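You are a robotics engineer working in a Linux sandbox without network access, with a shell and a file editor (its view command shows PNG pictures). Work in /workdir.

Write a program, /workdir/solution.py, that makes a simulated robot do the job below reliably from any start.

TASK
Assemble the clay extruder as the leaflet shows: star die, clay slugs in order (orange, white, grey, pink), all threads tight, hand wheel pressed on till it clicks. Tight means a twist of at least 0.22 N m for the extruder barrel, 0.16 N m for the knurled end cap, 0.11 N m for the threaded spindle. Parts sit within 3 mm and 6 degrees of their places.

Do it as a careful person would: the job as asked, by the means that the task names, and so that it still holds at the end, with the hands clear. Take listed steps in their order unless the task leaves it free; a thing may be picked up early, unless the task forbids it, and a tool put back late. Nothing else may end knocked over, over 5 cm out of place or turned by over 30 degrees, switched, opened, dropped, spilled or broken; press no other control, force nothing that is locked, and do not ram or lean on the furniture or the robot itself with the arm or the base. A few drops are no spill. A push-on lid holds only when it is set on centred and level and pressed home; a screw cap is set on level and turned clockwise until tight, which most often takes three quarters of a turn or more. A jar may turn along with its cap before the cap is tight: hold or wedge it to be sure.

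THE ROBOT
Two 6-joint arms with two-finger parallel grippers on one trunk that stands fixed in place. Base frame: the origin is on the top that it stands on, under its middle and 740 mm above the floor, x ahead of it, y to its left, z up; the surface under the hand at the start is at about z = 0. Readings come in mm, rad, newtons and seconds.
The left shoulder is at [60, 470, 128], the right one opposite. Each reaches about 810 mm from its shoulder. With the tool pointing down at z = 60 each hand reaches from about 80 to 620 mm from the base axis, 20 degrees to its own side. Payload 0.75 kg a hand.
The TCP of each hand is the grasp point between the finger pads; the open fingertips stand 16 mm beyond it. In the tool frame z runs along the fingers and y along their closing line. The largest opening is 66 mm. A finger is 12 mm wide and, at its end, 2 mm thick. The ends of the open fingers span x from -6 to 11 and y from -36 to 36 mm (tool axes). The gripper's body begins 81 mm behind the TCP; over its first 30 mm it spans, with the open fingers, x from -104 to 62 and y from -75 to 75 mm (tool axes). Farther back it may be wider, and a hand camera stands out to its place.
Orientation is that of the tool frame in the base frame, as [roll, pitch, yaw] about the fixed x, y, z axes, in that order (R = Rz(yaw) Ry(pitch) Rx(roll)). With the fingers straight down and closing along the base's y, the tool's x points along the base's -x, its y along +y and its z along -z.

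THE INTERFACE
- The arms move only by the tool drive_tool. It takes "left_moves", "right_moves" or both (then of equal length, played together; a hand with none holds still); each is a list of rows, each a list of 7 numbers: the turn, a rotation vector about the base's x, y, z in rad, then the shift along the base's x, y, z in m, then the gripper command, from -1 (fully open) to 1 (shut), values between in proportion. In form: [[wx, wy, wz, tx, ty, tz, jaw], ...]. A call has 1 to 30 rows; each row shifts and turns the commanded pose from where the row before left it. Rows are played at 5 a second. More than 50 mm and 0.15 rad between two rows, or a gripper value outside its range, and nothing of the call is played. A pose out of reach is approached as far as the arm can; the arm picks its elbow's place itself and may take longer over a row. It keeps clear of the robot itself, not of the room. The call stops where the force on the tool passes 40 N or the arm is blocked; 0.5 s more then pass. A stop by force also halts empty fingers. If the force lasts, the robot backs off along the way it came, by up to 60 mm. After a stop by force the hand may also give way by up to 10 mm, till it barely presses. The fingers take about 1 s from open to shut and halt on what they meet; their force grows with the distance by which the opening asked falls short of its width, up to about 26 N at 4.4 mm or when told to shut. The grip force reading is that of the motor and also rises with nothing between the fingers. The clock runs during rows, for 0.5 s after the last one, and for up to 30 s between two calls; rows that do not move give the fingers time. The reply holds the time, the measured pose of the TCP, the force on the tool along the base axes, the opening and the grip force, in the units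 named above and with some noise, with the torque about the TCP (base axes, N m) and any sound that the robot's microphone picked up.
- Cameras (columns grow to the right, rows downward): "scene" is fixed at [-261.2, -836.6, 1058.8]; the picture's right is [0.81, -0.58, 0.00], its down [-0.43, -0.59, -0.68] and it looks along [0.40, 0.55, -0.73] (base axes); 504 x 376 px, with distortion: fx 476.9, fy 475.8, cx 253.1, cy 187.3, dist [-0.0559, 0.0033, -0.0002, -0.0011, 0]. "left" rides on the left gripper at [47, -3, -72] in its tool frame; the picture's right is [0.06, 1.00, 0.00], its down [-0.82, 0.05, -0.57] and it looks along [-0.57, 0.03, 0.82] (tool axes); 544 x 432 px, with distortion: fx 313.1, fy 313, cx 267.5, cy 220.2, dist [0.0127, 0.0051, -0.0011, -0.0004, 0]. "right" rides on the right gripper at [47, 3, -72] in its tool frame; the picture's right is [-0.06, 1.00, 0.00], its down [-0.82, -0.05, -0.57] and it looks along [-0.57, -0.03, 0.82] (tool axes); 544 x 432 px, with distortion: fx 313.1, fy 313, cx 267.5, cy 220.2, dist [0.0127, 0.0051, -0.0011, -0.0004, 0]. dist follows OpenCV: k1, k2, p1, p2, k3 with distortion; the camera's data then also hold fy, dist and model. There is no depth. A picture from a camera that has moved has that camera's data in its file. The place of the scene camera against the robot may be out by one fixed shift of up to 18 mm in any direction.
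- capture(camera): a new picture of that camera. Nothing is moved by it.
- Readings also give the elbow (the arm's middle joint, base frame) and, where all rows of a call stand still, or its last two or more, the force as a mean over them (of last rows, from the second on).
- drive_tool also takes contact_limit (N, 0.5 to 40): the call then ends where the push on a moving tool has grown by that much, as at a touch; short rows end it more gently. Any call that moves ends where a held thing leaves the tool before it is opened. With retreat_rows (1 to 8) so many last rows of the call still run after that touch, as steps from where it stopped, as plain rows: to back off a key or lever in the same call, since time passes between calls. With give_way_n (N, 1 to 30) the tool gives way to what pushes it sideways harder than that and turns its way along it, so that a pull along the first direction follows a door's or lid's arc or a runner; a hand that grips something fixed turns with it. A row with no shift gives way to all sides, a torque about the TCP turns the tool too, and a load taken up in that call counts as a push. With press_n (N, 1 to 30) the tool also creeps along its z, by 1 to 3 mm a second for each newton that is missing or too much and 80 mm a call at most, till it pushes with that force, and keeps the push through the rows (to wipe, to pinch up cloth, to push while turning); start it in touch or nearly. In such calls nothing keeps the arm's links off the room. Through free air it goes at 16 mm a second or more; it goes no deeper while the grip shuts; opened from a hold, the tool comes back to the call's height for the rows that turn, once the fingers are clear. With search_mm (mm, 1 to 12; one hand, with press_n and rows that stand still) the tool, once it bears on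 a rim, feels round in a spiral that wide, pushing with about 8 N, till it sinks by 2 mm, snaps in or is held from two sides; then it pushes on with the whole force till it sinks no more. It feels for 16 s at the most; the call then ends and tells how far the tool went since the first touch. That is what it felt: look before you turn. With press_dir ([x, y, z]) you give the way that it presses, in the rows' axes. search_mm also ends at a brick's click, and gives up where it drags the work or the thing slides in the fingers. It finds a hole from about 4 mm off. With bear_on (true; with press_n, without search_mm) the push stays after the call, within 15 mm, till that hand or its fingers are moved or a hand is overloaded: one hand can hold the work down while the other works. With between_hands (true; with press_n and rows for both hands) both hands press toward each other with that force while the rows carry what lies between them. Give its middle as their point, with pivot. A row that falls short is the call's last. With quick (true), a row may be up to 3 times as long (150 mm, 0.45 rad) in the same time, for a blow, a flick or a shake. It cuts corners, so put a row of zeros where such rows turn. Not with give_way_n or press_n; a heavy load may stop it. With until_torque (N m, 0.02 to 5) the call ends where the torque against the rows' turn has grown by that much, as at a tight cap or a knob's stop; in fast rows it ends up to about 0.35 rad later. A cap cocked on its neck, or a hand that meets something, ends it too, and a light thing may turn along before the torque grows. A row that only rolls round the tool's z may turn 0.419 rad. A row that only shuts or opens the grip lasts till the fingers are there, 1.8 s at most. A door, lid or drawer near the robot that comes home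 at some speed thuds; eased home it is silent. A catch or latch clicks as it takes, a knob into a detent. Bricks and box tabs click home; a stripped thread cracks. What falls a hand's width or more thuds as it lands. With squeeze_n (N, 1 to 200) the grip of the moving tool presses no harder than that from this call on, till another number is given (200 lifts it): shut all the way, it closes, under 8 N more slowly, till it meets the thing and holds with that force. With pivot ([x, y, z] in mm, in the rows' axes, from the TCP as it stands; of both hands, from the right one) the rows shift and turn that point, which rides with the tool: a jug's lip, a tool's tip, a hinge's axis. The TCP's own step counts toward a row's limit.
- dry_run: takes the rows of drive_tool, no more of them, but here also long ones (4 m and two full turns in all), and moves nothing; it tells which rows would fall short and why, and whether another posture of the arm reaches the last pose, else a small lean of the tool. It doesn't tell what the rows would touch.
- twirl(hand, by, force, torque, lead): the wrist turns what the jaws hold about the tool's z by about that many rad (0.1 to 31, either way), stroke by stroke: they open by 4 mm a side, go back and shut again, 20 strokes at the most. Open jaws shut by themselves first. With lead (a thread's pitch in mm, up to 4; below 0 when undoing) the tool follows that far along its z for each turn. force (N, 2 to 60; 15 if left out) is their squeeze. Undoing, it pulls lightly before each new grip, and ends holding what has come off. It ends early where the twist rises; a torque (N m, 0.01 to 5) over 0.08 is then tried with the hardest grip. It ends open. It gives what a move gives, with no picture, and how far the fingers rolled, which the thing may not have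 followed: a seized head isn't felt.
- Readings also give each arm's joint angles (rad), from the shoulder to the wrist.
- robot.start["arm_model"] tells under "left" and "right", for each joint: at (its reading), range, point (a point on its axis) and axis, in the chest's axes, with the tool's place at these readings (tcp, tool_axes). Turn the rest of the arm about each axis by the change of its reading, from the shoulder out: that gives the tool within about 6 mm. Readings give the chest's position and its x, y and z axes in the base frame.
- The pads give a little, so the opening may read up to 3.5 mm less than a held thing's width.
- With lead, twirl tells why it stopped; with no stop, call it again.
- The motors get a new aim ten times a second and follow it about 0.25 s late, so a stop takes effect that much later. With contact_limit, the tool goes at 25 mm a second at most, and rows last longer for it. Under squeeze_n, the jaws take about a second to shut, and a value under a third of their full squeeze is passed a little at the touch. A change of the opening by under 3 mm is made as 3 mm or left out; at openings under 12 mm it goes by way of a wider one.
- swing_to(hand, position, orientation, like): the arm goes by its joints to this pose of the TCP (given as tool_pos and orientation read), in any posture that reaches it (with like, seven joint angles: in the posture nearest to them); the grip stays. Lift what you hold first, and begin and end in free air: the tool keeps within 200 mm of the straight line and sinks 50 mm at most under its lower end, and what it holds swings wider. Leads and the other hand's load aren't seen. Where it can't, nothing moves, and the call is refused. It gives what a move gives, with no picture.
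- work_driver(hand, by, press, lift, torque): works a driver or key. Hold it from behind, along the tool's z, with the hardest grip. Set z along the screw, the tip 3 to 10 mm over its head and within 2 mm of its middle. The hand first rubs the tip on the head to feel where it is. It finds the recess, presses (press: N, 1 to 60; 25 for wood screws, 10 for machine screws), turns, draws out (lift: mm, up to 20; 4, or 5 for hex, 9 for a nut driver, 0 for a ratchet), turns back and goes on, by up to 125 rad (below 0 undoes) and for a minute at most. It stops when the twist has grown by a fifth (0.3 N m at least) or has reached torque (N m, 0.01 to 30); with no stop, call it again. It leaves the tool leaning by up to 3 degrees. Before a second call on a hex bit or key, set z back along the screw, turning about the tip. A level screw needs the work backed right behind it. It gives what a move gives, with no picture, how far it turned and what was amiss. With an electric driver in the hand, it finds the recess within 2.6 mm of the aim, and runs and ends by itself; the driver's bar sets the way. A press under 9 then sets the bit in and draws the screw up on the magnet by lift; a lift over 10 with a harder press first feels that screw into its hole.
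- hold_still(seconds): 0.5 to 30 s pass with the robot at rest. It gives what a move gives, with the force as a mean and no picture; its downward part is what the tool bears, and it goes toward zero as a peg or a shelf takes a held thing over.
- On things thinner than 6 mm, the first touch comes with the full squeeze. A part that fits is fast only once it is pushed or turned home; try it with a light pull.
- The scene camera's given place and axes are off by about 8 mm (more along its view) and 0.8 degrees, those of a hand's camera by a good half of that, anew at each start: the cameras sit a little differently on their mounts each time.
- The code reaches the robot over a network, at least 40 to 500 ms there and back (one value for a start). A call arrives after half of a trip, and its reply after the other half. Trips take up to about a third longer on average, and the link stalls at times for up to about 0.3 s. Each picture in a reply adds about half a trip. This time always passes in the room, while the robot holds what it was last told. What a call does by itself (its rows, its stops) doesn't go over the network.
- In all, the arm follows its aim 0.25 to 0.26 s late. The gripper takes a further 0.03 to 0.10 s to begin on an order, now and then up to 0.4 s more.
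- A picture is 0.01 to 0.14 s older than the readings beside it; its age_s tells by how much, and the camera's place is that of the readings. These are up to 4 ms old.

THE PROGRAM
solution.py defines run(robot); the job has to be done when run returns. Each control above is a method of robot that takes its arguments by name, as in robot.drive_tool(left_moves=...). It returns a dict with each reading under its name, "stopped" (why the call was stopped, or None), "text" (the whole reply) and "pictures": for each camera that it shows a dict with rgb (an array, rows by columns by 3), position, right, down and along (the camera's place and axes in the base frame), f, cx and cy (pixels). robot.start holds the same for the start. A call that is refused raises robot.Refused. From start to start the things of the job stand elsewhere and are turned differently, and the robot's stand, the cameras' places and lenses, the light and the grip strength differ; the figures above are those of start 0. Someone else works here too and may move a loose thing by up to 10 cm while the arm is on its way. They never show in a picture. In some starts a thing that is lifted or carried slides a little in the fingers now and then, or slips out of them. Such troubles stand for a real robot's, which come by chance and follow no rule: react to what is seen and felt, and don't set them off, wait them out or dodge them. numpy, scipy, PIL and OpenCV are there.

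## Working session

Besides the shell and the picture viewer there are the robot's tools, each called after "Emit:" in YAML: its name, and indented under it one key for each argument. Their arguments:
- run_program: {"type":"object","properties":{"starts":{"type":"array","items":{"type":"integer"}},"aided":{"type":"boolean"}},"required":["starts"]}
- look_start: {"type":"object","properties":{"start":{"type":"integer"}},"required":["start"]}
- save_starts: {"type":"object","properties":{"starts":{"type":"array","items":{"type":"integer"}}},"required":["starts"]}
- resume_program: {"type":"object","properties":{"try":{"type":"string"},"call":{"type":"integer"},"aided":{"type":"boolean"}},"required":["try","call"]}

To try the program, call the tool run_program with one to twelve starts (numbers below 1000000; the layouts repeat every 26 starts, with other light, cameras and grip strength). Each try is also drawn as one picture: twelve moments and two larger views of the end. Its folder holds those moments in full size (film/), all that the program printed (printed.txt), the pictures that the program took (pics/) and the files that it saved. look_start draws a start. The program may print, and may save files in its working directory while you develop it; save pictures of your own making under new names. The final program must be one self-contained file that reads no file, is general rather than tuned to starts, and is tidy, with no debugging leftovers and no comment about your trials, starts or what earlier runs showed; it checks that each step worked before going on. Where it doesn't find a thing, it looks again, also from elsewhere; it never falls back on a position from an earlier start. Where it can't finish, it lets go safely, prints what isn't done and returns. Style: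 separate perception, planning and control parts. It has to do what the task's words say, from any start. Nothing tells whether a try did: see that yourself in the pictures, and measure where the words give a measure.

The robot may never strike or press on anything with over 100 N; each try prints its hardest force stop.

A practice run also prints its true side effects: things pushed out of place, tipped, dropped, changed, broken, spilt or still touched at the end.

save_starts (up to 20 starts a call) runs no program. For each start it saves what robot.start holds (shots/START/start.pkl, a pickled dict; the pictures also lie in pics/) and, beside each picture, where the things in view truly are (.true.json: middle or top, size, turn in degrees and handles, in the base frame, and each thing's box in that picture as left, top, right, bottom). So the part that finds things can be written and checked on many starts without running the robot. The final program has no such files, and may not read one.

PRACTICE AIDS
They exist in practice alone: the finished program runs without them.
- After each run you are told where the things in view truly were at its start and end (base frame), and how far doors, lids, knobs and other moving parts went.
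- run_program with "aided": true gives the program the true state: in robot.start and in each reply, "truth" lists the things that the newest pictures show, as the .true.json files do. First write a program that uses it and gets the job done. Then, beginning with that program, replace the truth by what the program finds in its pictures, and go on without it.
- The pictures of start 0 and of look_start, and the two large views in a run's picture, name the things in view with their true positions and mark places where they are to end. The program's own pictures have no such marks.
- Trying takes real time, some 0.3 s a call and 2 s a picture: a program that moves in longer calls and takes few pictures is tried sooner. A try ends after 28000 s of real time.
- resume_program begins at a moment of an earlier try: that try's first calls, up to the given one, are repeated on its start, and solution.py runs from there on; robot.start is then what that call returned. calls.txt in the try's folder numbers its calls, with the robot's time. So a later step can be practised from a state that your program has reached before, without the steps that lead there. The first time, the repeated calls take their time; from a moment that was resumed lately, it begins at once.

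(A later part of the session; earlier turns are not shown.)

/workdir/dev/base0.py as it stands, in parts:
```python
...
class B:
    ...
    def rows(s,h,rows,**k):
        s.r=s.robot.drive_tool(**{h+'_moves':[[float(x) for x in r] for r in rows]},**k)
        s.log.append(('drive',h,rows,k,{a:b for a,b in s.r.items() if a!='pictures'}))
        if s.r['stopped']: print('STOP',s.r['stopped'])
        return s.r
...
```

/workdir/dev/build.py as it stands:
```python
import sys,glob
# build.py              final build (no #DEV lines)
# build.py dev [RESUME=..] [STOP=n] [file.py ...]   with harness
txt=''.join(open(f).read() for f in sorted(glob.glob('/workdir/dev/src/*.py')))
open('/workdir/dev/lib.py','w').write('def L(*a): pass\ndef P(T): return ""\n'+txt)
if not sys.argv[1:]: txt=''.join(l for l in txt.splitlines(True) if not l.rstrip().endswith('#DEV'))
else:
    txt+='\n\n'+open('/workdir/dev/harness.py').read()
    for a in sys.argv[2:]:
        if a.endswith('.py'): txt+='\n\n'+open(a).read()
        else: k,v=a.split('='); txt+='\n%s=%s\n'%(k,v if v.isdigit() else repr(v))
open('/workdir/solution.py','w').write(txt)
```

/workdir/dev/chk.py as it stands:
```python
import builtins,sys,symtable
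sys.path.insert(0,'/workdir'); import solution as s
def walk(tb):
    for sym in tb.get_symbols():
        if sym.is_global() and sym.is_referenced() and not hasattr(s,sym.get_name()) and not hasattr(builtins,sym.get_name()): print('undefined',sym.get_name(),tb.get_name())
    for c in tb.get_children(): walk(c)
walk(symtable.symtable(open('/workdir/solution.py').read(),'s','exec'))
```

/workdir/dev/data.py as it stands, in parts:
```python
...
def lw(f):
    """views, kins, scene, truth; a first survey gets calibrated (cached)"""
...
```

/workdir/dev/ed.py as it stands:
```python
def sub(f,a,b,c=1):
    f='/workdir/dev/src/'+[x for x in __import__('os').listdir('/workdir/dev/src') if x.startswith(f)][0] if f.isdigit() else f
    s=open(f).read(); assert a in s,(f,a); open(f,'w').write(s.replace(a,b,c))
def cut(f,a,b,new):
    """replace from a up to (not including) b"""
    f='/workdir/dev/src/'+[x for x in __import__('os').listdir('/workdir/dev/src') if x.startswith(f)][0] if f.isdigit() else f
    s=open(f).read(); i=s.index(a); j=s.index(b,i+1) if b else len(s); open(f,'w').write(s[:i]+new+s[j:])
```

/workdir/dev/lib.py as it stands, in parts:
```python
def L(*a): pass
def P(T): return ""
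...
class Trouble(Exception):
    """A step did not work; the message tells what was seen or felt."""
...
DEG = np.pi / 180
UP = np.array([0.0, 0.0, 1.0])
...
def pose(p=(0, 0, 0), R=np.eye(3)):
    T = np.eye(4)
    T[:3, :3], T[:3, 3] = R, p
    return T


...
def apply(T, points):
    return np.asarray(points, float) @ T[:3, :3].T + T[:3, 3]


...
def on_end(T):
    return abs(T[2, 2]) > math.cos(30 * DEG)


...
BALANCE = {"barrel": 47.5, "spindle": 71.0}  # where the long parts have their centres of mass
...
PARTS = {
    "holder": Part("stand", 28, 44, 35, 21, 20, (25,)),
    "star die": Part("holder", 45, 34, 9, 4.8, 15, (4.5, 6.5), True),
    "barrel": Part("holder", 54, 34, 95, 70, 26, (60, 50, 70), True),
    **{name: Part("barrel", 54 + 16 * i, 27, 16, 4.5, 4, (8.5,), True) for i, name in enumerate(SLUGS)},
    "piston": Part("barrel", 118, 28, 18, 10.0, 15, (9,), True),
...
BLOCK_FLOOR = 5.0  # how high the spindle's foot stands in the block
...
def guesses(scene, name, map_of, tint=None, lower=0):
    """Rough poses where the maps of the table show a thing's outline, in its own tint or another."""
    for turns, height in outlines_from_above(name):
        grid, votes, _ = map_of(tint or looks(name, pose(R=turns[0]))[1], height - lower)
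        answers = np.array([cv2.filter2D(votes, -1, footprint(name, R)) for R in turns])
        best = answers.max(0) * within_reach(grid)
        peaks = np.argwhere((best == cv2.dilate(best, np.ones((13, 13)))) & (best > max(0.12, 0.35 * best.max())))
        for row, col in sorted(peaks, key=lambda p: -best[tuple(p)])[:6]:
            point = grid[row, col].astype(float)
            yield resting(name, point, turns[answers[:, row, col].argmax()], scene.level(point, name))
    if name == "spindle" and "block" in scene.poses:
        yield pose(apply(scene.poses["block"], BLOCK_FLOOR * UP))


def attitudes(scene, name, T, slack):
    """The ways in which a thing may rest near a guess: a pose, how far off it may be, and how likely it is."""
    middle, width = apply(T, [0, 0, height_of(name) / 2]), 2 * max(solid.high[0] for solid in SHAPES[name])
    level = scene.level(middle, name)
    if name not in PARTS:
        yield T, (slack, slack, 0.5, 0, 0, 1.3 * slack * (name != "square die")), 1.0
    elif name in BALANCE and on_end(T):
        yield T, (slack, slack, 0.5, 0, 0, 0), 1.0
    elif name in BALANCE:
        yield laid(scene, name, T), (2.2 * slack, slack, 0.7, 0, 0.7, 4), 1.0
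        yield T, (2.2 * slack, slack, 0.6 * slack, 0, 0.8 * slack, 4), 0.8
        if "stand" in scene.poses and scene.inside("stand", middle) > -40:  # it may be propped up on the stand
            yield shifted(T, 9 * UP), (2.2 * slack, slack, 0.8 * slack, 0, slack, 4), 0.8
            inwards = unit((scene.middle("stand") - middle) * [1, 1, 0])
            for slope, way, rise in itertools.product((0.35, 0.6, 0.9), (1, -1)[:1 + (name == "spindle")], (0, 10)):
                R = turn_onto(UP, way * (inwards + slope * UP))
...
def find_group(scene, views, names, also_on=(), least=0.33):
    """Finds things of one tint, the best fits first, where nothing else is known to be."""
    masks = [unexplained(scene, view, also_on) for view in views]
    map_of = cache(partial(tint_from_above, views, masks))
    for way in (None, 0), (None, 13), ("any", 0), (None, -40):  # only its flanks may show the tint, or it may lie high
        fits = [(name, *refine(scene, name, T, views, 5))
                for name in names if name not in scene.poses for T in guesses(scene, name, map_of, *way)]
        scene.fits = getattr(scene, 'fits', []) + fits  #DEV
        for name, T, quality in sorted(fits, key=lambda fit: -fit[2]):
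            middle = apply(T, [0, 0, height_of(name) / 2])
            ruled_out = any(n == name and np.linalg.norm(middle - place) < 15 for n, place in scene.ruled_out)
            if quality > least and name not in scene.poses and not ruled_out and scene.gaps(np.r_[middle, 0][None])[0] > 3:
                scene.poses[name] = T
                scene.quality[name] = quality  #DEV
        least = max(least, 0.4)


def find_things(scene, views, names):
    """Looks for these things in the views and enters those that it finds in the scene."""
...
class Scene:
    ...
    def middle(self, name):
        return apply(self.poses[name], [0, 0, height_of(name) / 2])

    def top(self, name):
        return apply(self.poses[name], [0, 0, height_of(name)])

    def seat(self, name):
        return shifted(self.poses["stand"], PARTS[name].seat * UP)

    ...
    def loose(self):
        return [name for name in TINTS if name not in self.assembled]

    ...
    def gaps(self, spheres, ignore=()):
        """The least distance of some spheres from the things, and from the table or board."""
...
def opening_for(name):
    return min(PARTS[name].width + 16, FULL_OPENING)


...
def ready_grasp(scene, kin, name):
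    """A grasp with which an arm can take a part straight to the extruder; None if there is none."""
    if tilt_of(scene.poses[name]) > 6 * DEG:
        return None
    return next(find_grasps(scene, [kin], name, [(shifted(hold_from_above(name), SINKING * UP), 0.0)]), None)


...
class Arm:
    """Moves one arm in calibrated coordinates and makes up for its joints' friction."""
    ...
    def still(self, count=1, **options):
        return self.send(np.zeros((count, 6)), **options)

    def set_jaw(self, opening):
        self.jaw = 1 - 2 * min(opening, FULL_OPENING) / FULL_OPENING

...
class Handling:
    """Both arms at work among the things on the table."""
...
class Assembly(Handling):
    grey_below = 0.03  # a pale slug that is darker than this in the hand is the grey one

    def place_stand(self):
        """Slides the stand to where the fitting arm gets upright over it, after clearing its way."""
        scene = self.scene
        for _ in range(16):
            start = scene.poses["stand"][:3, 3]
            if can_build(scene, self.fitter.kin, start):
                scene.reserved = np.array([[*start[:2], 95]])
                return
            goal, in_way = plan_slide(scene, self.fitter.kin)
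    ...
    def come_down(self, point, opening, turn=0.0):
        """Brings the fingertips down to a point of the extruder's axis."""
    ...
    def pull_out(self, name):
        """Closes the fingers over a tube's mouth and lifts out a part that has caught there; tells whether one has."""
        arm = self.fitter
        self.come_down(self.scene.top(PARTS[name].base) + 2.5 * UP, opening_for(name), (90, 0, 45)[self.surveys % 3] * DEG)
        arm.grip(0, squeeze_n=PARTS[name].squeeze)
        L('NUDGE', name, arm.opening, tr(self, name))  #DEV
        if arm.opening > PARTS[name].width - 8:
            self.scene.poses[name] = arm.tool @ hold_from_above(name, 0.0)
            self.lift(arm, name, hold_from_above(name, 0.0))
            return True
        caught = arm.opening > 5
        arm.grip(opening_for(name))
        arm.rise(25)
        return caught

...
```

```bash
cd /workdir/runs; grep -h "INJECT .*slug\|peek\|in tube\|NUDGE" 061_start4/log.txt | cut -c1-150 | head -24;  echo; grep -h "INJECT .*slug\|INJECT piston\|peek\|in tube\|NUDGE" 061_start3/log.txt | cut -c1-150 | head -30; echo; grep -h "INJECT .*slug\|INJECT piston\|peek\|in tube\|NUDGE" 061_start1/log.txt | cut -c1-150 | head -30; ls 061_start4 061_start3| grep peek
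```

```text
  peek star die T[271, -115, 59] y170 t0 [54, 63]
  in tube star die [-1.   0.5  1. ] 0.90
INJECT orange slug [ 171.7 -126.7   43.6] tilt 0.7 yaw -167.7
  peek orange slug T[271, -115, 71] y-10 t0 [63, 79]
  in tube orange slug [ 0.  0. -4.] 0.80
INJECT white slug [ 263.3 -113.6  162.5] tilt 0.5 yaw 60.2
  peek white slug T[272, -116, 94] y-65 t74 [75, 112]
  in tube white slug [ 1.5 -1.5  3. ] 0.55
  peek grey slug T[240, -412, 17] y-76 t0 [9, 25]
  in tube grey slug [  1.  -2. -13.] 0.57
NUDGE grey slug 0.0 T[240, -412, 17] y-76 t0 [9, 25]
  peek grey slug T[240, -412, 17] y-76 t0 [9, 25]
  in tube grey slug [  3.   -0.5 -12. ] 0.61
  peek grey slug T[271, -116, 116] y-41 t9 [105, 126]
  in tube grey slug [ 0.  0. 13.] 0.74
NUDGE grey slug 0.0 T[271, -116, 116] y-41 t9 [105, 126]
  peek grey slug T[271, -116, 116] y-41 t9 [105, 126]
  in tube grey slug [ 0.  0. 13.] 0.76
INJECT pink slug [ 267.2 -109.9  156.5] tilt 0.1 yaw 60.3
  peek pink slug T[273, -115, 130] y-9 t0 [122, 138]
  in tube pink slug [ 1.5 -1.  10. ] 0.74
NUDGE pink slug 0.0 T[273, -115, 130] y-9 t0 [122, 138]
  peek pink slug T[273, -115, 130] y-9 t0 [122, 138]
  in tube pink slug [ 1.5 -1.  10. ] 0.74

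INJECT orange slug [ 149.3 -180.3   15.2] tilt 0.5 yaw 75.1
  peek star die T[318, -163, 59] y32 t0 [54, 63]
  in tube star die [-0.5  0.5  0. ] 0.95
  peek orange slug T[319, -164, 71] y177 t0 [63, 79]
  in tube orange slug [ 0.  -0.5 -3. ] 0.87
INJECT white slug [ 316.  -165.   160.5] tilt 0.6 yaw 45.5
  peek white slug T[319, -163, 87] y69 t0 [79, 95]
  in tube white slug [ 2.5 -1.5 -2. ] 0.87
  peek grey slug T[208, -263, 17] y-169 t0 [9, 25]
  in tube grey slug [  2.5  -1.5 -17. ] 0.87
NUDGE grey slug 0.0 T[208, -263, 17] y-169 t0 [9, 25]
  peek grey slug T[208, -263, 17] y-169 t0 [9, 25]
  in tube grey slug [  1.5  -2.5 -19. ] 0.83
INJECT grey slug [ 201.8 -273.5   67.7] tilt 2.1 yaw 59.9
  peek grey slug T[318, -164, 103] y-19 t180 [95, 111]
  in tube grey slug [ 0.  0. -3.] 0.81
INJECT pink slug [ 309.8 -164.9  160.4] tilt 0.9 yaw 46.0
  peek pink slug T[318, -164, 124] y76 t90 [111, 138]
  in tube pink slug [-1. -2.  7.] 0.55
NUDGE pink slug 0.0 T[318, -164, 124] y76 t90 [111, 138]
  peek pink slug T[318, -164, 124] y76 t90 [111, 138]
  in tube pink slug [ 0.5 -2.   4. ] 0.58
INJECT piston [ 307.6 -266.2  123.8] tilt 1.3 yaw 29.2
  peek piston T[319, -164, 146] y136 t0 [137, 156]
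  in tube piston [ 0.5  0.  11. ] 0.74
NUDGE piston 0.0 T[319, -164, 146] y136 t0 [137, 156]
  peek piston T[319, -164, 146] y136 t0 [137, 156]
  in tube piston [ 0.5  0.  11. ] 0.74

  peek star die T[280, -105, 59] y-32 t0 [54, 63]
  in tube star die [-0.5  0.   0. ] 0.96
INJECT orange slug [110.   25.2  20.7] tilt 1.2 yaw 12.1
  peek orange slug T[281, -104, 71] y-120 t0 [63, 79]
  in tube orange slug [ 0.   0.5 -3. ] 0.90
INJECT white slug [ 274.6 -104.4  162.8] tilt 1.1 yaw 60.2
  peek white slug T[280, -105, 87] y-30 t0 [79, 95]
  in tube white slug [-1. -2. -3.] 0.88
  peek grey slug T[334, -338, 17] y30 t0 [9, 25]
  in tube grey slug [ -0.5  -2.  -19. ] 0.87
NUDGE grey slug 0.0 T[334, -338, 17] y30 t0 [9, 25]
  peek grey slug T[334, -338, 17] y30 t0 [9, 25]
  in tube grey slug [ -0.5  -2.  -19. ] 0.88
  peek grey slug T[280, -104, 103] y61 t0 [95, 111]
  in tube grey slug [-0.5  0.5 -3. ] 0.86
  peek pink slug T[281, -105, 119] y54 t0 [111, 127]
  in tube pink slug [ 0.5  0.  -1. ] 0.87
INJECT piston [ 271.8 -105.3  164.6] tilt 0.3 yaw 61.0
  peek piston T[282, -105, 161] y35 t34 [143, 179]
  in tube piston [  0.   -1.5 -17. ] 0.10
NUDGE piston 28.8 T[282, -105, 161] y35 t33 [143, 179]
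  peek piston T[281, -105, 136] y-49 t0 [127, 145]
  in tube piston [0.5 0.  1. ] 0.61
v036_peek_star_die.pkl
v079_peek_orange_slug.pkl
v088_peek_white_slug.pkl
v089_peek_grey_slug.pkl
v090_peek_grey_slug.pkl
v100_peek_grey_slug.pkl
v109_peek_pink_slug.pkl
v110_peek_pink_slug.pkl
v124_peek_piston.pkl
v125_peek_piston.pkl
v026_peek_star_die.pkl
v066_peek_orange_slug.pkl
v075_peek_white_slug.pkl
v076_peek_grey_slug.pkl
v077_peek_grey_slug.pkl
v084_peek_grey_slug.pkl
v085_peek_grey_slug.pkl
v096_peek_pink_slug.pkl
v097_peek_pink_slug.pkl
v101_peek_pink_slug.pkl
v102_peek_pink_slug.pkl
v106_peek_pink_slug.pkl
v107_peek_pink_slug.pkl
v111_peek_pink_slug.pkl
v112_peek_pink_slug.pkl
v116_peek_pink_slug.pkl
v117_peek_pink_slug.pkl
v121_peek_pink_slug.pkl
v122_peek_pink_slug.pkl
v126_peek_pink_slug.pkl
v127_peek_pink_slug.pkl
```

```bash
cd /workdir/dev; python3 - <<'E'
from ed import *
sub('50','''        yield pose(apply(scene.poses["block"], BLOCK_FLOOR * UP))
''','''        yield pose(apply(scene.poses["block"], BLOCK_FLOOR * UP))
    if name == "holder" and "stand" in scene.poses:  # it may have fallen into the pocket or onto its rim
        yield from (scene.seat(name), pose(scene.top("stand")))
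''')
sub('50','''    elif name in BALANCE and on_end(T):
''','''    elif name == "holder" and middle[2] > level + 30:
        yield T, (slack, slack, 3, 5, 5, 0), 1.0
    elif name in BALANCE and on_end(T):
''')
sub('50','''            if quality > least and name not in scene.poses and not ruled_out and scene.gaps(np.r_[middle, 0][None])[0] > 3:
''','''            apart = scene.gaps(np.r_[middle, 0][None], ["stand"] * (name == "holder"))[0] > 3
            if quality > least and name not in scene.poses and apart and not ruled_out:
''')
sub('90','''        self.come_down(self.scene.top(PARTS[name].base) + 2.5 * UP, opening_for(name), (90, 0, 45)[self.surveys % 3] * DEG)
''','''        self.pulls += 1
        self.come_down(self.scene.top(PARTS[name].base) + 2.5 * UP, opening_for(name), (0, 60, -60)[self.pulls % 3] * DEG)
''')
sub('90','''is the grey one
''','''is the grey one
    pulls = 0  # each try to pull a part out of a tube comes from another side
''')
E
python3 build.py dev; ls ../runs/061_start0/w* ../runs/061_start5/w* | head -30; cat > t22.py <<'E'
from data import *
for f in sys.argv[1:]:
    views,kins,sc,truth=lw(f)
    find_things(sc,views,sc.loose())
    if 'holder' in sc.poses: print(f,sc.middle('holder'),sc.poses['holder'][2,2],sc.quality['holder'],truth['holder']['centre'],sc.middle('stand'),ready_grasp(sc,kins['right'],'holder') is not None)
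    else: print(f,'missing')
E
```

```text
../runs/061_start0/w001_survey.pkl
../runs/061_start0/w006_recover.pkl
../runs/061_start0/w012_recover.pkl
../runs/061_start0/w013_again.pkl
../runs/061_start0/w014_again.pkl
../runs/061_start0/w015_recover.pkl
../runs/061_start0/w016_again.pkl
../runs/061_start0/w017_again.pkl
../runs/061_start0/w018_recover.pkl
../runs/061_start0/w019_again.pkl
../runs/061_start0/w020_again.pkl
../runs/061_start0/w021_recover.pkl
../runs/061_start0/w022_again.pkl
../runs/061_start0/w023_again.pkl
../runs/061_start0/w024_recover.pkl
../runs/061_start0/w025_again.pkl
../runs/061_start0/w026_again.pkl
../runs/061_start0/w027_recover.pkl
../runs/061_start0/w028_again.pkl
../runs/061_start0/w029_again.pkl
../runs/061_start5/w001_survey.pkl
../runs/061_start5/w006_near.pkl
../runs/061_start5/w010_recover.pkl
../runs/061_start5/w016_recover.pkl
../runs/061_start5/w017_again.pkl
../runs/061_start5/w018_again.pkl
../runs/061_start5/w019_recover.pkl
../runs/061_start5/w020_again.pkl
../runs/061_start5/w021_again.pkl
../runs/061_start5/w022_recover.pkl
```

```bash
cd /workdir/dev; time python3 t22.py 061_start0/w006 061_start0/w012 061_start0/w013 061_start0/w014 061_start5/w010 061_start5/w016 061_start5/w017 061_start5/w018; grep -n "INJECT" ../runs/061_start0/log.txt ../runs/061_start5/log.txt; grep -n "def on_end" -A3 src/10*
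```

```text
061_start0/w006 [207.83  15.94  27.13] 1.0 0.8695061293161958 [203.0, 17.0, 27.0] [ 305.04 -149.18   30.56] True
061_start0/w012 [ 305.33 -149.01   54.52] 0.999837186297005 0.8108079828787998 [301.0, -148.0, 55.0] [ 305.98 -147.22   31.59] True
061_start0/w013 [ 305.39 -149.31   55.  ] 0.9997833481666905 0.6909834314160181 [301.0, -148.0, 55.0] [ 304.73 -149.57   30.52] True
061_start0/w014 [ 305.21 -148.88   54.61] 0.9997847808442122 0.8404423626464369 [301.0, -148.0, 55.0] [ 305.08 -149.04   30.19] True
061_start5/w010 [147.73  -2.67  17.51] 1.0 0.8907664569236692 [149.0, -4.0, 18.0] [ 333.2  -146.72   31.25] True
061_start5/w016 [ 332.19 -147.88   54.29] 0.9980964271269238 0.8306070338666623 [333.0, -149.0, 55.0] [ 331.76 -145.76   32.51] True
061_start5/w017 [ 333.01 -147.4    54.63] 0.9998088180451145 0.8421291129669998 [333.0, -149.0, 55.0] [ 331.73 -145.88   31.88] True
061_start5/w018 [ 332.9 -147.5   55.5] 0.9999038775479996 0.9104488470535904 [333.0, -149.0, 55.0] [ 332.86 -148.26   30.39] True
../runs/061_start0/log.txt:26:INJECT holder [209.   17.3  41.4] tilt 0.9 yaw 69.0
../runs/061_start0/log.txt:42:INJECT holder [ 304.9 -150.1   55.1] tilt 0.1 yaw 110.2
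../runs/061_start5/log.txt:47:INJECT holder [148.1  -2.3   2.4] tilt 0.4 yaw -74.4
../runs/061_start5/log.txt:64:INJECT holder [ 328.9 -145.7   60.9] tilt 0.1 yaw 58.9
108:def on_end(T):
109-    return abs(T[2, 2]) > math.cos(30 * DEG)
110-
111-
real	2m10.199s
user	2m51.601s
sys	0m1.627s
```

```bash
cd /workdir/dev; cat > inj.py <<'E'
TRIES=5
_RNG=[None]; _DROPS={}; _FRESH=[False]
_send=Arm.send; _lift=Handling.lift
def lift(self,*a):
    v=_lift(self,*a); _FRESH[0]=True; return v
Handling.lift=lift
def send(self,rows,**options):
    if _RNG[0] is None: _RNG[0]=np.random.default_rng(int(abs(sum(self.robot.start['left_tool_pos']))*1000)+int(time.time()))
    rng=_RNG[0]; rows=np.array(rows); fresh,_FRESH[0]=_FRESH[0],False
    if self.load and fresh and not options and len(rows)>4 and _DROPS.get(self.load,0)<(2 if self.load in ('wheel','holder','cap','spindle') else 1) and rng.random()<0.45:
        _DROPS[self.load]=_DROPS.get(self.load,0)+1
        k=rng.integers(3,len(rows)); name=self.load
        _send(self,rows[:k]); L('INJECT',name,P(self.carried))
        self.load=None; self.set_jaw(self.opening+8); self.still(4); self.set_jaw(0); self.still(4)
        raise Trouble(f"the {name} was dropped on purpose")
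    return _send(self,rows,**options)
Arm.send=send
E
python3 build.py dev inj.py; python3 chk.py | grep -v " top$"
```

```text
(no output)
```

Emit:
run_program:
  starts: [8,9,10,11,12,13,14,15]
  aided: true

```text
start 8: the program ran to its end; ended at 1939 s after 902 calls; force stops 0; side effects: gun barrel on the floor; picture: runs/062_start8/film.png
truly, at the start (base frame, mm): cast extruder stand middle [301.0, 0.0, 31.0], turned -90.0 degrees; six-sided die holder middle [83.0, 88.0, 18.0], turned 31.0 degrees; star die middle [166.0, 85.0, 14.0], turned -100.0 degrees; orange clay slug middle [149.0, -240.0, 14.0], turned 1.0 degrees; white clay slug middle [178.0, -347.0, 17.0], turned 163.0 degrees; grey clay slug middle [255.0, -207.0, 17.0], turned 151.0 degrees; pink clay slug middle [404.0, -50.0, 17.0], turned -57.0 degrees; extruder piston middle [279.0, -345.0, 18.0], turned -133.0 degrees; extruder barrel middle [404.0, 56.0, 26.0], turned 165.0 degrees; knurled end cap middle [312.0, -199.0, 21.0], turned 98.0 degrees; threaded spindle middle [319.0, -285.0, 20.0], turned 116.0 degrees; hand wheel middle [373.0, 328.0, 19.0], turned -25.0 degrees; extruder ware board middle [321.0, 0.0, 5.0], turned -90.0 degrees; spindle block middle [391.0, -270.0, 32.0], turned -90.0 degrees; clay extruder leaflet middle [594.0, 0.0, 133.0], turned -90.0 degrees; square die middle [241.0, 325.0, 14.0], turned -90.0 degrees
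truly, at the end (base frame, mm): cast extruder stand middle [227.0, -98.0, 31.0], turned -90.0 degrees; six-sided die holder middle [227.0, -98.0, 55.0], turned -150.0 degrees; star die middle [227.0, -98.0, 59.0], turned 172.0 degrees; orange clay slug middle [148.0, -241.0, 14.0], turned 0.0 degrees; white clay slug middle [177.0, -348.0, 17.0], turned 163.0 degrees; grey clay slug middle [254.0, -208.0, 17.0], turned 151.0 degrees; pink clay slug middle [403.0, -51.0, 17.0], turned -57.0 degrees; extruder piston middle [278.0, -346.0, 18.0], turned -133.0 degrees; extruder barrel middle [-322.0, -122.0, -723.0], turned 71.0 degrees; knurled end cap middle [311.0, -200.0, 21.0], turned 98.0 degrees; threaded spindle middle [319.0, -286.0, 20.0], turned 97.0 degrees; hand wheel middle [372.0, 327.0, 19.0], turned -25.0 degrees; square die middle [240.0, 324.0, 14.0], turned -90.0 degrees; spindle block middle [390.0, -271.0, 32.0], turned -90.0 degrees; sealed red paint pot middle [616.0, -427.0, 31.0], turned -78.0 degrees; terracotta pinch bowl middle [616.0, 503.0, 26.0], turned -90.0 degrees
Trouble with 'seat the die holder': the holder was dropped on purpose
Trouble with 'seat the die holder': the holder was dropped on purpose
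Trouble with 'seat the die holder': the holder does not go into the stand
Trouble with 'put the star die in': the star die was dropped on purpose
Trouble with 'screw the barrel tight': the barrel was dropped on purpose
Trouble with 'screw the barrel tight': the barrel is not on the holder
Trouble with 'screw the barrel tight': the barrel is not on the holder
Trouble with 'screw the barrel tight': the barrel is not on the holder
Trouble with 'screw the barrel tight': the barrel is not on the holder
Not done: screw the barrel tight; put the orange slug in; put the white slug in; put the grey slug in; put the pink slug in; put the piston in; screw the cap tight; screw the spindle tight; press the hand wheel on

start 9: the program ran to its end; ended at 2176 s after 957 calls; force stops 0; side effects: none; picture: runs/062_start9/film.png
truly, at the start (base frame, mm): cast extruder stand middle [301.0, 0.0, 31.0], turned -90.0 degrees; six-sided die holder middle [241.0, 160.0, 27.0], turned -90.0 degrees; star die middle [191.0, 222.0, 14.0], turned 146.0 degrees; orange clay slug middle [118.0, -206.0, 8.0], turned -11.0 degrees; white clay slug middle [214.0, -141.0, 17.0], turned -158.0 degrees; grey clay slug middle [197.0, -365.0, 17.0], turned 50.0 degrees; pink clay slug middle [291.0, -160.0, 17.0], turned -90.0 degrees; extruder piston middle [297.0, -346.0, 18.0], turned -111.0 degrees; extruder barrel middle [429.0, -23.0, 26.0], turned -172.0 degrees; knurled end cap middle [424.0, -112.0, 21.0], turned 123.0 degrees; threaded spindle middle [362.0, -374.0, 20.0], turned -156.0 degrees; hand wheel middle [453.0, 295.0, 19.0], turned -167.0 degrees; extruder ware board middle [321.0, 0.0, 5.0], turned -90.0 degrees; spindle block middle [391.0,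 -270.0, 32.0], turned -90.0 degrees; clay extruder leaflet middle [598.0, 9.0, 133.0], turned -91.0 degrees; square die middle [241.0, 325.0, 14.0], turned -90.0 degrees
truly, at the end (base frame, mm): cast extruder stand middle [225.0, -77.0, 31.0], turned -88.0 degrees; six-sided die holder middle [225.0, -77.0, 55.0], turned -150.0 degrees; white clay slug middle [387.0, -116.0, 23.0], turned -166.0 degrees; grey clay slug middle [197.0, -366.0, 17.0], turned 50.0 degrees; pink clay slug middle [290.0, -211.0, 17.0], turned -147.0 degrees; extruder piston middle [297.0, -347.0, 18.0], turned -111.0 degrees; extruder barrel middle [225.0, -77.0, 110.0], turned -76.0 degrees; knurled end cap middle [423.0, -113.0, 21.0], turned 123.0 degrees; threaded spindle middle [361.0, -375.0, 20.0], turned -162.0 degrees; hand wheel middle [452.0, 294.0, 19.0], turned -167.0 degrees; square die middle [240.0, 324.0, 14.0], turned -90.0 degrees; spindle block middle [390.0, -271.0, 32.0], turned -90.0 degrees; sealed red paint pot middle [616.0, -427.0, 31.0], turned -78.0 degrees; terracotta pinch bowl middle [616.0, 503.0, 26.0], turned -90.0 degrees; sealed green paint pot middle [641.0, -347.0, 31.0], turned -78.0 degrees
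Trouble with 'bring the stand within reach': the pink slug slipped out of the right hand
Trouble with 'bring the stand within reach': the barrel was dropped on purpose
Trouble with 'bring the stand within reach': the white slug was dropped on purpose
Trouble with 'bring the stand within reach': the pink slug was dropped on purpose
Trouble with 'seat the die holder': the holder slipped out of the left hand
Trouble with 'seat the die holder': the holder was dropped on purpose
Trouble with 'put the star die in': the star die was dropped on purpose
Trouble with 'screw the barrel tight': the barrel slipped out of the right hand
Trouble with 'put the orange slug in': the orange slug was dropped on purpose
Trouble with 'put the white slug in': no hand can take the white slug where it lies
Trouble with 'put the white slug in': no hand can take the white slug where it lies
Trouble with 'put the white slug in': no hand can take the white slug where it lies
Trouble with 'put the white slug in': no hand can take the white slug where it lies
Trouble with 'put the white slug in': no hand can take the white slug where it lies
Not done: put the white slug in; put the grey slug in; put the pink slug in; put the piston in; screw the cap tight; screw the spindle tight; press the hand wheel on

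start 10: the program ran to its end; ended at 2550 s after 1306 calls; force stops 0; side effects: none; picture: runs/062_start10/film.png
truly, at the start (base frame, mm): cast extruder stand middle [351.0, 0.0, 31.0], turned -90.0 degrees; six-sided die holder middle [291.0, 160.0, 27.0], turned -90.0 degrees; star die middle [244.0, 239.0, 14.0], turned -124.0 degrees; orange clay slug middle [298.0, 104.0, 17.0], turned -145.0 degrees; white clay slug middle [246.0, -398.0, 17.0], turned -12.0 degrees; grey clay slug middle [198.0, -104.0, 13.0], turned -115.0 degrees; pink clay slug middle [382.0, 177.0, 17.0], turned 17.0 degrees; extruder piston middle [359.0, -230.0, 18.0], turned -63.0 degrees; extruder barrel middle [465.0, 18.0, 26.0], turned 103.0 degrees; knurled end cap middle [486.0, -75.0, 21.0], turned 43.0 degrees; threaded spindle middle [533.0, -277.0, 16.0], turned 59.0 degrees; hand wheel middle [454.0, 295.0, 19.0], turned -99.0 degrees; extruder ware board middle [371.0, 0.0, 5.0], turned -90.0 degrees; spindle block middle [441.0, -270.0, 32.0], turned -90.0 degrees; square die middle [291.0, 325.0, 14.0], turned -90.0 degrees; clay extruder leaflet middle [644.0, 0.0, 133.0], turned -90.0 degrees
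truly, at the end (base frame, mm): cast extruder stand middle [288.0, -139.0, 31.0], turned -87.0 degrees; six-sided die holder middle [288.0, -139.0, 55.0], turned -150.0 degrees; extruder barrel middle [288.0, -139.0, 110.0], turned 120.0 degrees; knurled end cap middle [288.0, -139.0, 159.0], turned 166.0 degrees; threaded spindle middle [594.0, -208.0, 13.0], turned -68.0 degrees; hand wheel middle [453.0, 294.0, 19.0], turned -99.0 degrees; square die middle [290.0, 324.0, 14.0], turned -90.0 degrees; spindle block middle [441.0, -271.0, 32.0], turned -90.0 degrees; terracotta pinch bowl middle [666.0, 503.0, 26.0], turned -90.0 degrees; sealed red paint pot middle [666.0, -427.0, 31.0], turned -78.0 degrees
Trouble with 'bring the stand within reach': the barrel was dropped on purpose
Trouble with 'put the star die in': the star die was dropped on purpose
Trouble with 'put the orange slug in': the orange slug was dropped on purpose
Trouble with 'put the piston in': the piston was dropped on purpose
Trouble with 'screw the cap tight': the cap was dropped on purpose
Trouble with 'screw the cap tight': the cap was dropped on purpose
Trouble with 'screw the spindle tight': the spindle was dropped on purpose
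Trouble with 'screw the spindle tight': the spindle is not on the cap
Trouble with 'screw the spindle tight': the spindle is not on the cap
Trouble with 'screw the spindle tight': the spindle is not on the cap
Trouble with 'screw the spindle tight': the spindle is not on the cap
Not done: screw the spindle tight; press the hand wheel on

start 11: the program ran to its end; ended at 2918 s after 1263 calls; force stops 0; side effects: none; picture: runs/062_start11/film.png
truly, at the start (base frame, mm): cast extruder stand middle [345.0, 63.0, 31.0], turned 0.0 degrees; six-sided die holder middle [291.0, 160.0, 27.0], turned -90.0 degrees; star die middle [216.0, 66.0, 14.0], turned 172.0 degrees; orange clay slug middle [275.0, -274.0, 17.0], turned -27.0 degrees; white clay slug middle [320.0, -159.0, 17.0], turned 124.0 degrees; pink clay slug middle [471.0, -183.0, 17.0], turned -27.0 degrees; extruder piston middle [346.0, -340.0, 18.0], turned 117.0 degrees; extruder barrel middle [469.0, -16.0, 26.0], turned -176.0 degrees; knurled end cap middle [473.0, -107.0, 21.0], turned 101.0 degrees; threaded spindle middle [450.0, -354.0, 20.0], turned -34.0 degrees; hand wheel middle [406.0, 337.0, 19.0], turned -126.0 degrees; extruder ware board middle [371.0, 0.0, 5.0], turned -90.0 degrees; spindle block middle [441.0, -270.0, 32.0], turned -90.0 degrees; square die middle [291.0, 325.0, 14.0], turned -90.0 degrees; clay extruder leaflet middle [644.0, 0.0, 133.0], turned -90.0 degrees
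truly, at the end (base frame, mm): cast extruder stand middle [289.0, -144.0, 31.0], turned 15.0 degrees; six-sided die holder middle [289.0, -144.0, 55.0], turned -47.0 degrees; extruder barrel middle [289.0, -144.0, 110.0], turned 118.0 degrees; knurled end cap middle [289.0, -144.0, 159.0], turned 128.0 degrees; threaded spindle middle [289.0, -144.0, 200.0], turned 25.0 degrees; hand wheel middle [289.0, -144.0, 252.0], turned 162.0 degrees; square die middle [290.0, 323.0, 14.0], turned -90.0 degrees; spindle block middle [439.0, -273.0, 32.0], turned -90.0 degrees; sealed red paint pot middle [666.0, -427.0, 31.0], turned -78.0 degrees; terracotta pinch bowl middle [666.0, 503.0, 26.0], turned -90.0 degrees
Trouble with 'bring the stand within reach': the white slug was dropped on purpose
Trouble with 'seat the die holder': the holder was dropped on purpose
Trouble with 'seat the die holder': the holder was dropped on purpose
Trouble with 'screw the barrel tight': the barrel was dropped on purpose
Trouble with 'screw the barrel tight': the barrel slipped out of the right hand
Trouble with 'put the grey slug in': the grey slug was dropped on purpose
Trouble with 'put the piston in': the piston was dropped on purpose
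Trouble with 'put the piston in': the fingers closed to 0 mm, which is not the width of the piston
Trouble with 'screw the spindle tight': the spindle was dropped on purpose
Trouble with 'screw the spindle tight': the spindle was dropped on purpose
The extruder is assembled.

start 12: the program ran to its end; ended at 3438 s after 1658 calls; force stops 0; side effects: none; picture: runs/062_start12/film.png
truly, at the start (base frame, mm): cast extruder stand middle [374.0, 8.0, 31.0], turned 30.0 degrees; six-sided die holder middle [149.0, 159.0, 18.0], turned 39.0 degrees; star die middle [138.0, -20.0, 5.0], turned -66.0 degrees; orange clay slug middle [219.0, -316.0, 17.0], turned 22.0 degrees; white clay slug middle [320.0, -278.0, 17.0], turned 172.0 degrees; grey clay slug middle [285.0, -122.0, 17.0], turned -148.0 degrees; pink clay slug middle [433.0, -151.0, 17.0], turned 153.0 degrees; extruder piston middle [332.0, -211.0, 18.0], turned -19.0 degrees; extruder barrel middle [507.0, 80.0, 26.0], turned -154.0 degrees; knurled end cap middle [480.0, 179.0, 21.0], turned 6.0 degrees; threaded spindle middle [390.0, -363.0, 20.0], turned -54.0 degrees; hand wheel middle [394.0, 277.0, 19.0], turned 28.0 degrees; extruder ware board middle [371.0, 0.0, 5.0], turned -90.0 degrees; spindle block middle [441.0, -270.0, 32.0], turned -90.0 degrees; clay extruder leaflet middle [650.0, -22.0, 133.0], turned -90.0 degrees
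truly, at the end (base frame, mm): cast extruder stand middle [312.0, -127.0, 31.0], turned 28.0 degrees; six-sided die holder middle [164.0, -185.0, 18.0], turned 42.0 degrees; star die middle [138.0, -20.0, 5.0], turned -66.0 degrees; orange clay slug middle [218.0, -318.0, 17.0], turned 22.0 degrees; white clay slug middle [319.0, -280.0, 17.0], turned 172.0 degrees; grey clay slug middle [183.0, -122.0, 8.0], turned -19.0 degrees; pink clay slug middle [432.0, -153.0, 17.0], turned 153.0 degrees; extruder piston middle [331.0, -213.0, 18.0], turned -19.0 degrees; extruder barrel middle [504.0, 77.0, 26.0], turned -153.0 degrees; knurled end cap middle [479.0, 178.0, 21.0], turned 6.0 degrees; threaded spindle middle [389.0, -364.0, 20.0], turned -25.0 degrees; hand wheel middle [393.0, 275.0, 19.0], turned 28.0 degrees; square die middle [290.0, 323.0, 14.0], turned -90.0 degrees; spindle block middle [440.0, -272.0, 32.0], turned -90.0 degrees; sealed red paint pot middle [666.0, -427.0, 31.0], turned -78.0 degrees
Trouble with 'bring the stand within reach': the grey slug was dropped on purpose
Trouble with 'seat the die holder': the holder was dropped on purpose
Trouble with 'seat the die holder': the holder was dropped on purpose
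Trouble with 'seat the die holder': the holder could not be taken squarely
Trouble with 'seat the die holder': the holder could not be taken squarely
Trouble with 'seat the die holder': the holder could not be taken squarely
Not done: seat the die holder; put the star die in; screw the barrel tight; put the orange slug in; put the white slug in; put the grey slug in; put the pink slug in; put the piston in; screw the cap tight; screw the spindle tight; press the hand wheel on

start 13: the program ran to its end; ended at 2145 s after 1003 calls; force stops 0; side effects: gun grey on the floor; picture: runs/062_start13/film.png
truly, at the start (base frame, mm): cast extruder stand middle [351.0, -50.0, 31.0], turned -90.0 degrees; six-sided die holder middle [291.0, 110.0, 27.0], turned -90.0 degrees; star die middle [159.0, 7.0, 5.0], turned -93.0 degrees; orange clay slug middle [112.0, -353.0, 8.0], turned -92.0 degrees; white clay slug middle [262.0, -233.0, 17.0], turned -166.0 degrees; grey clay slug middle [185.0, -338.0, 8.0], turned 99.0 degrees; pink clay slug middle [499.0, -116.0, 17.0], turned 25.0 degrees; extruder piston middle [356.0, -323.0, 18.0], turned 25.0 degrees; extruder barrel middle [471.0, -51.0, 26.0], turned -91.0 degrees; knurled end cap middle [433.0, -176.0, 21.0], turned 22.0 degrees; threaded spindle middle [508.0, -288.0, 20.0], turned -103.0 degrees; hand wheel middle [525.0, 223.0, 19.0], turned 22.0 degrees; square die middle [291.0, 275.0, 14.0], turned -90.0 degrees; terracotta pinch bowl middle [666.0, 453.0, 26.0], turned -90.0 degrees; spindle block middle [441.0, -320.0, 32.0], turned -90.0 degrees; extruder ware board middle [371.0, -50.0, 5.0], turned -90.0 degrees
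truly, at the end (base frame, mm): cast extruder stand middle [277.0, -131.0, 31.0], turned -90.0 degrees; six-sided die holder middle [277.0, -131.0, 55.0], turned -91.0 degrees; pink clay slug middle [498.0, -117.0, 17.0], turned 25.0 degrees; extruder piston middle [355.0, -324.0, 18.0], turned 25.0 degrees; extruder barrel middle [277.0, -131.0, 110.0], turned 162.0 degrees; knurled end cap middle [432.0, -177.0, 21.0], turned 22.0 degrees; threaded spindle middle [330.0, -313.0, 20.0], turned 51.0 degrees; hand wheel middle [524.0, 222.0, 19.0], turned 22.0 degrees; spindle block middle [440.0, -321.0, 32.0], turned -90.0 degrees; square die middle [290.0, 274.0, 14.0], turned -90.0 degrees; sealed red paint pot middle [666.0, -477.0, 31.0], turned -78.0 degrees; terracotta pinch bowl middle [666.0, 453.0, 26.0], turned -90.0 degrees
Trouble with 'seat the die holder': the holder was dropped on purpose
Trouble with 'seat the die holder': the holder was dropped on purpose
Trouble with 'screw the barrel tight': the barrel was dropped on purpose
Trouble with 'put the orange slug in': the orange slug was dropped on purpose
Trouble with 'put the white slug in': the white slug was dropped on purpose
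Trouble with 'put the grey slug in': the grey slug was dropped on purpose
Trouble with 'put the grey slug in': the grey slug cannot be seen
Trouble with 'put the grey slug in': the fingers closed to 0 mm, which is not the width of the grey slug
Trouble with 'put the grey slug in': the grey slug is not in the barrel
Trouble with 'put the grey slug in': the grey slug is not in the barrel
Not done: put the grey slug in; put the pink slug in; put the piston in; screw the cap tight; screw the spindle tight; press the hand wheel on

start 14: the program ran to its end; ended at 2149 s after 1100 calls; force stops 0; side effects: gun piston on the floor; picture: runs/062_start14/film.png
truly, at the start (base frame, mm): cast extruder stand middle [351.0, 0.0, 31.0], turned -90.0 degrees; six-sided die holder middle [291.0, 160.0, 27.0], turned -90.0 degrees; star die middle [196.0, 269.0, 10.0], turned -61.0 degrees; orange clay slug middle [286.0, -104.0, 17.0], turned 11.0 degrees; white clay slug middle [148.0, -184.0, 8.0], turned -65.0 degrees; grey clay slug middle [274.0, -321.0, 17.0], turned 18.0 degrees; pink clay slug middle [442.0, -30.0, 17.0], turned 73.0 degrees; extruder piston middle [352.0, -299.0, 18.0], turned -170.0 degrees; extruder barrel middle [482.0, 154.0, 26.0], turned 80.0 degrees; knurled end cap middle [500.0, -127.0, 21.0], turned 51.0 degrees; threaded spindle middle [375.0, -397.0, 20.0], turned -119.0 degrees; hand wheel middle [449.0, 326.0, 19.0], turned 26.0 degrees; extruder ware board middle [371.0, 0.0, 5.0], turned -90.0 degrees; spindle block middle [441.0, -270.0, 32.0], turned -90.0 degrees; clay extruder leaflet middle [644.0, 0.0, 133.0], turned -90.0 degrees
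truly, at the end (base frame, mm): cast extruder stand middle [282.0, -139.0, 31.0], turned -88.0 degrees; six-sided die holder middle [282.0, -139.0, 55.0], turned -28.0 degrees; pink clay slug middle [282.0, -138.0, 119.0], turned 85.0 degrees; extruder barrel middle [282.0, -139.0, 110.0], turned 103.0 degrees; knurled end cap middle [499.0, -128.0, 21.0], turned 51.0 degrees; threaded spindle middle [375.0, -398.0, 20.0], turned -119.0 degrees; hand wheel middle [448.0, 325.0, 19.0], turned 26.0 degrees; square die middle [290.0, 324.0, 14.0], turned -90.0 degrees; spindle block middle [441.0, -271.0, 32.0], turned -90.0 degrees; sealed red paint pot middle [666.0, -427.0, 31.0], turned -78.0 degrees; terracotta pinch bowl middle [666.0, 503.0, 26.0], turned -90.0 degrees
Trouble with 'seat the die holder': the holder was dropped on purpose
Trouble with 'seat the die holder': the holder was dropped on purpose
Trouble with 'screw the barrel tight': the barrel was dropped on purpose
Trouble with 'put the white slug in': the white slug was dropped on purpose
Trouble with 'put the grey slug in': the grey slug was dropped on purpose
Trouble with 'put the piston in': the piston was dropped on purpose
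Trouble with 'put the piston in': the piston is not in the barrel
Trouble with 'put the piston in': the piston is not in the barrel
Trouble with 'put the piston in': the piston is not in the barrel
Trouble with 'put the piston in': the piston is not in the barrel
Not done: put the piston in; screw the cap tight; screw the spindle tight; press the hand wheel on

start 15: the program ran to its end; ended at 2154 s after 1147 calls; force stops 0; side effects: none; picture: runs/062_start15/film.png
truly, at the start (base frame, mm): cast extruder stand middle [362.0, 61.0, 31.0], turned -1.0 degrees; six-sided die holder middle [291.0, 160.0, 27.0], turned -90.0 degrees; star die middle [224.0, 249.0, 14.0], turned 101.0 degrees; orange clay slug middle [242.0, -70.0, 17.0], turned -5.0 degrees; white clay slug middle [216.0, -314.0, 17.0], turned 26.0 degrees; grey clay slug middle [297.0, -249.0, 17.0], turned -45.0 degrees; pink clay slug middle [344.0, -169.0, 17.0], turned 31.0 degrees; extruder piston middle [350.0, -392.0, 18.0], turned -152.0 degrees; extruder barrel middle [456.0, -80.0, 26.0], turned 177.0 degrees; knurled end cap middle [409.0, -171.0, 21.0], turned -39.0 degrees; threaded spindle middle [379.0, -319.0, 20.0], turned -67.0 degrees; hand wheel middle [408.0, 359.0, 19.0], turned -160.0 degrees; extruder ware board middle [371.0, 0.0, 5.0], turned -90.0 degrees; spindle block middle [441.0, -270.0, 32.0], turned -90.0 degrees; square die middle [291.0, 325.0, 14.0], turned -90.0 degrees; clay extruder leaflet middle [645.0, 28.0, 133.0], turned -90.0 degrees
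truly, at the end (base frame, mm): cast extruder stand middle [290.0, -140.0, 31.0], turned 11.0 degrees; six-sided die holder middle [290.0, -140.0, 55.0], turned -52.0 degrees; extruder barrel middle [290.0, -140.0, 110.0], turned -122.0 degrees; knurled end cap middle [290.0, -140.0, 159.0], turned -142.0 degrees; threaded spindle middle [461.0, -216.0, 47.0], turned 20.0 degrees; hand wheel middle [407.0, 358.0, 19.0], turned -160.0 degrees; square die middle [290.0, 323.0, 14.0], turned -90.0 degrees; spindle block middle [441.0, -272.0, 32.0], turned -90.0 degrees; sealed red paint pot middle [666.0, -427.0, 31.0], turned -78.0 degrees; terracotta pinch bowl middle [666.0, 503.0, 26.0], turned -90.0 degrees
Trouble with 'bring the stand within reach': the pink slug was dropped on purpose
Trouble with 'bring the stand within reach': the barrel was dropped on purpose
Trouble with 'seat the die holder': the holder slipped out of the left hand
Trouble with 'seat the die holder': the holder was dropped on purpose
Trouble with 'put the orange slug in': the orange slug was dropped on purpose
Trouble with 'put the white slug in': the white slug was dropped on purpose
Trouble with 'put the grey slug in': the grey slug was dropped on purpose
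Trouble with 'put the piston in': the piston was dropped on purpose
Trouble with 'screw the cap tight': the cap was dropped on purpose
Trouble with 'screw the cap tight': the cap was dropped on purpose
Trouble with 'screw the spindle tight': the spindle was dropped on purpose
Trouble with 'screw the spindle tight': the spindle was dropped on purpose
Trouble with 'screw the spindle tight': no hand can take the spindle where it lies
Trouble with 'screw the spindle tight': no hand can take the spindle where it lies
Trouble with 'screw the spindle tight': no hand can take the spindle where it lies
Not done: screw the spindle tight; press the hand wheel on
```

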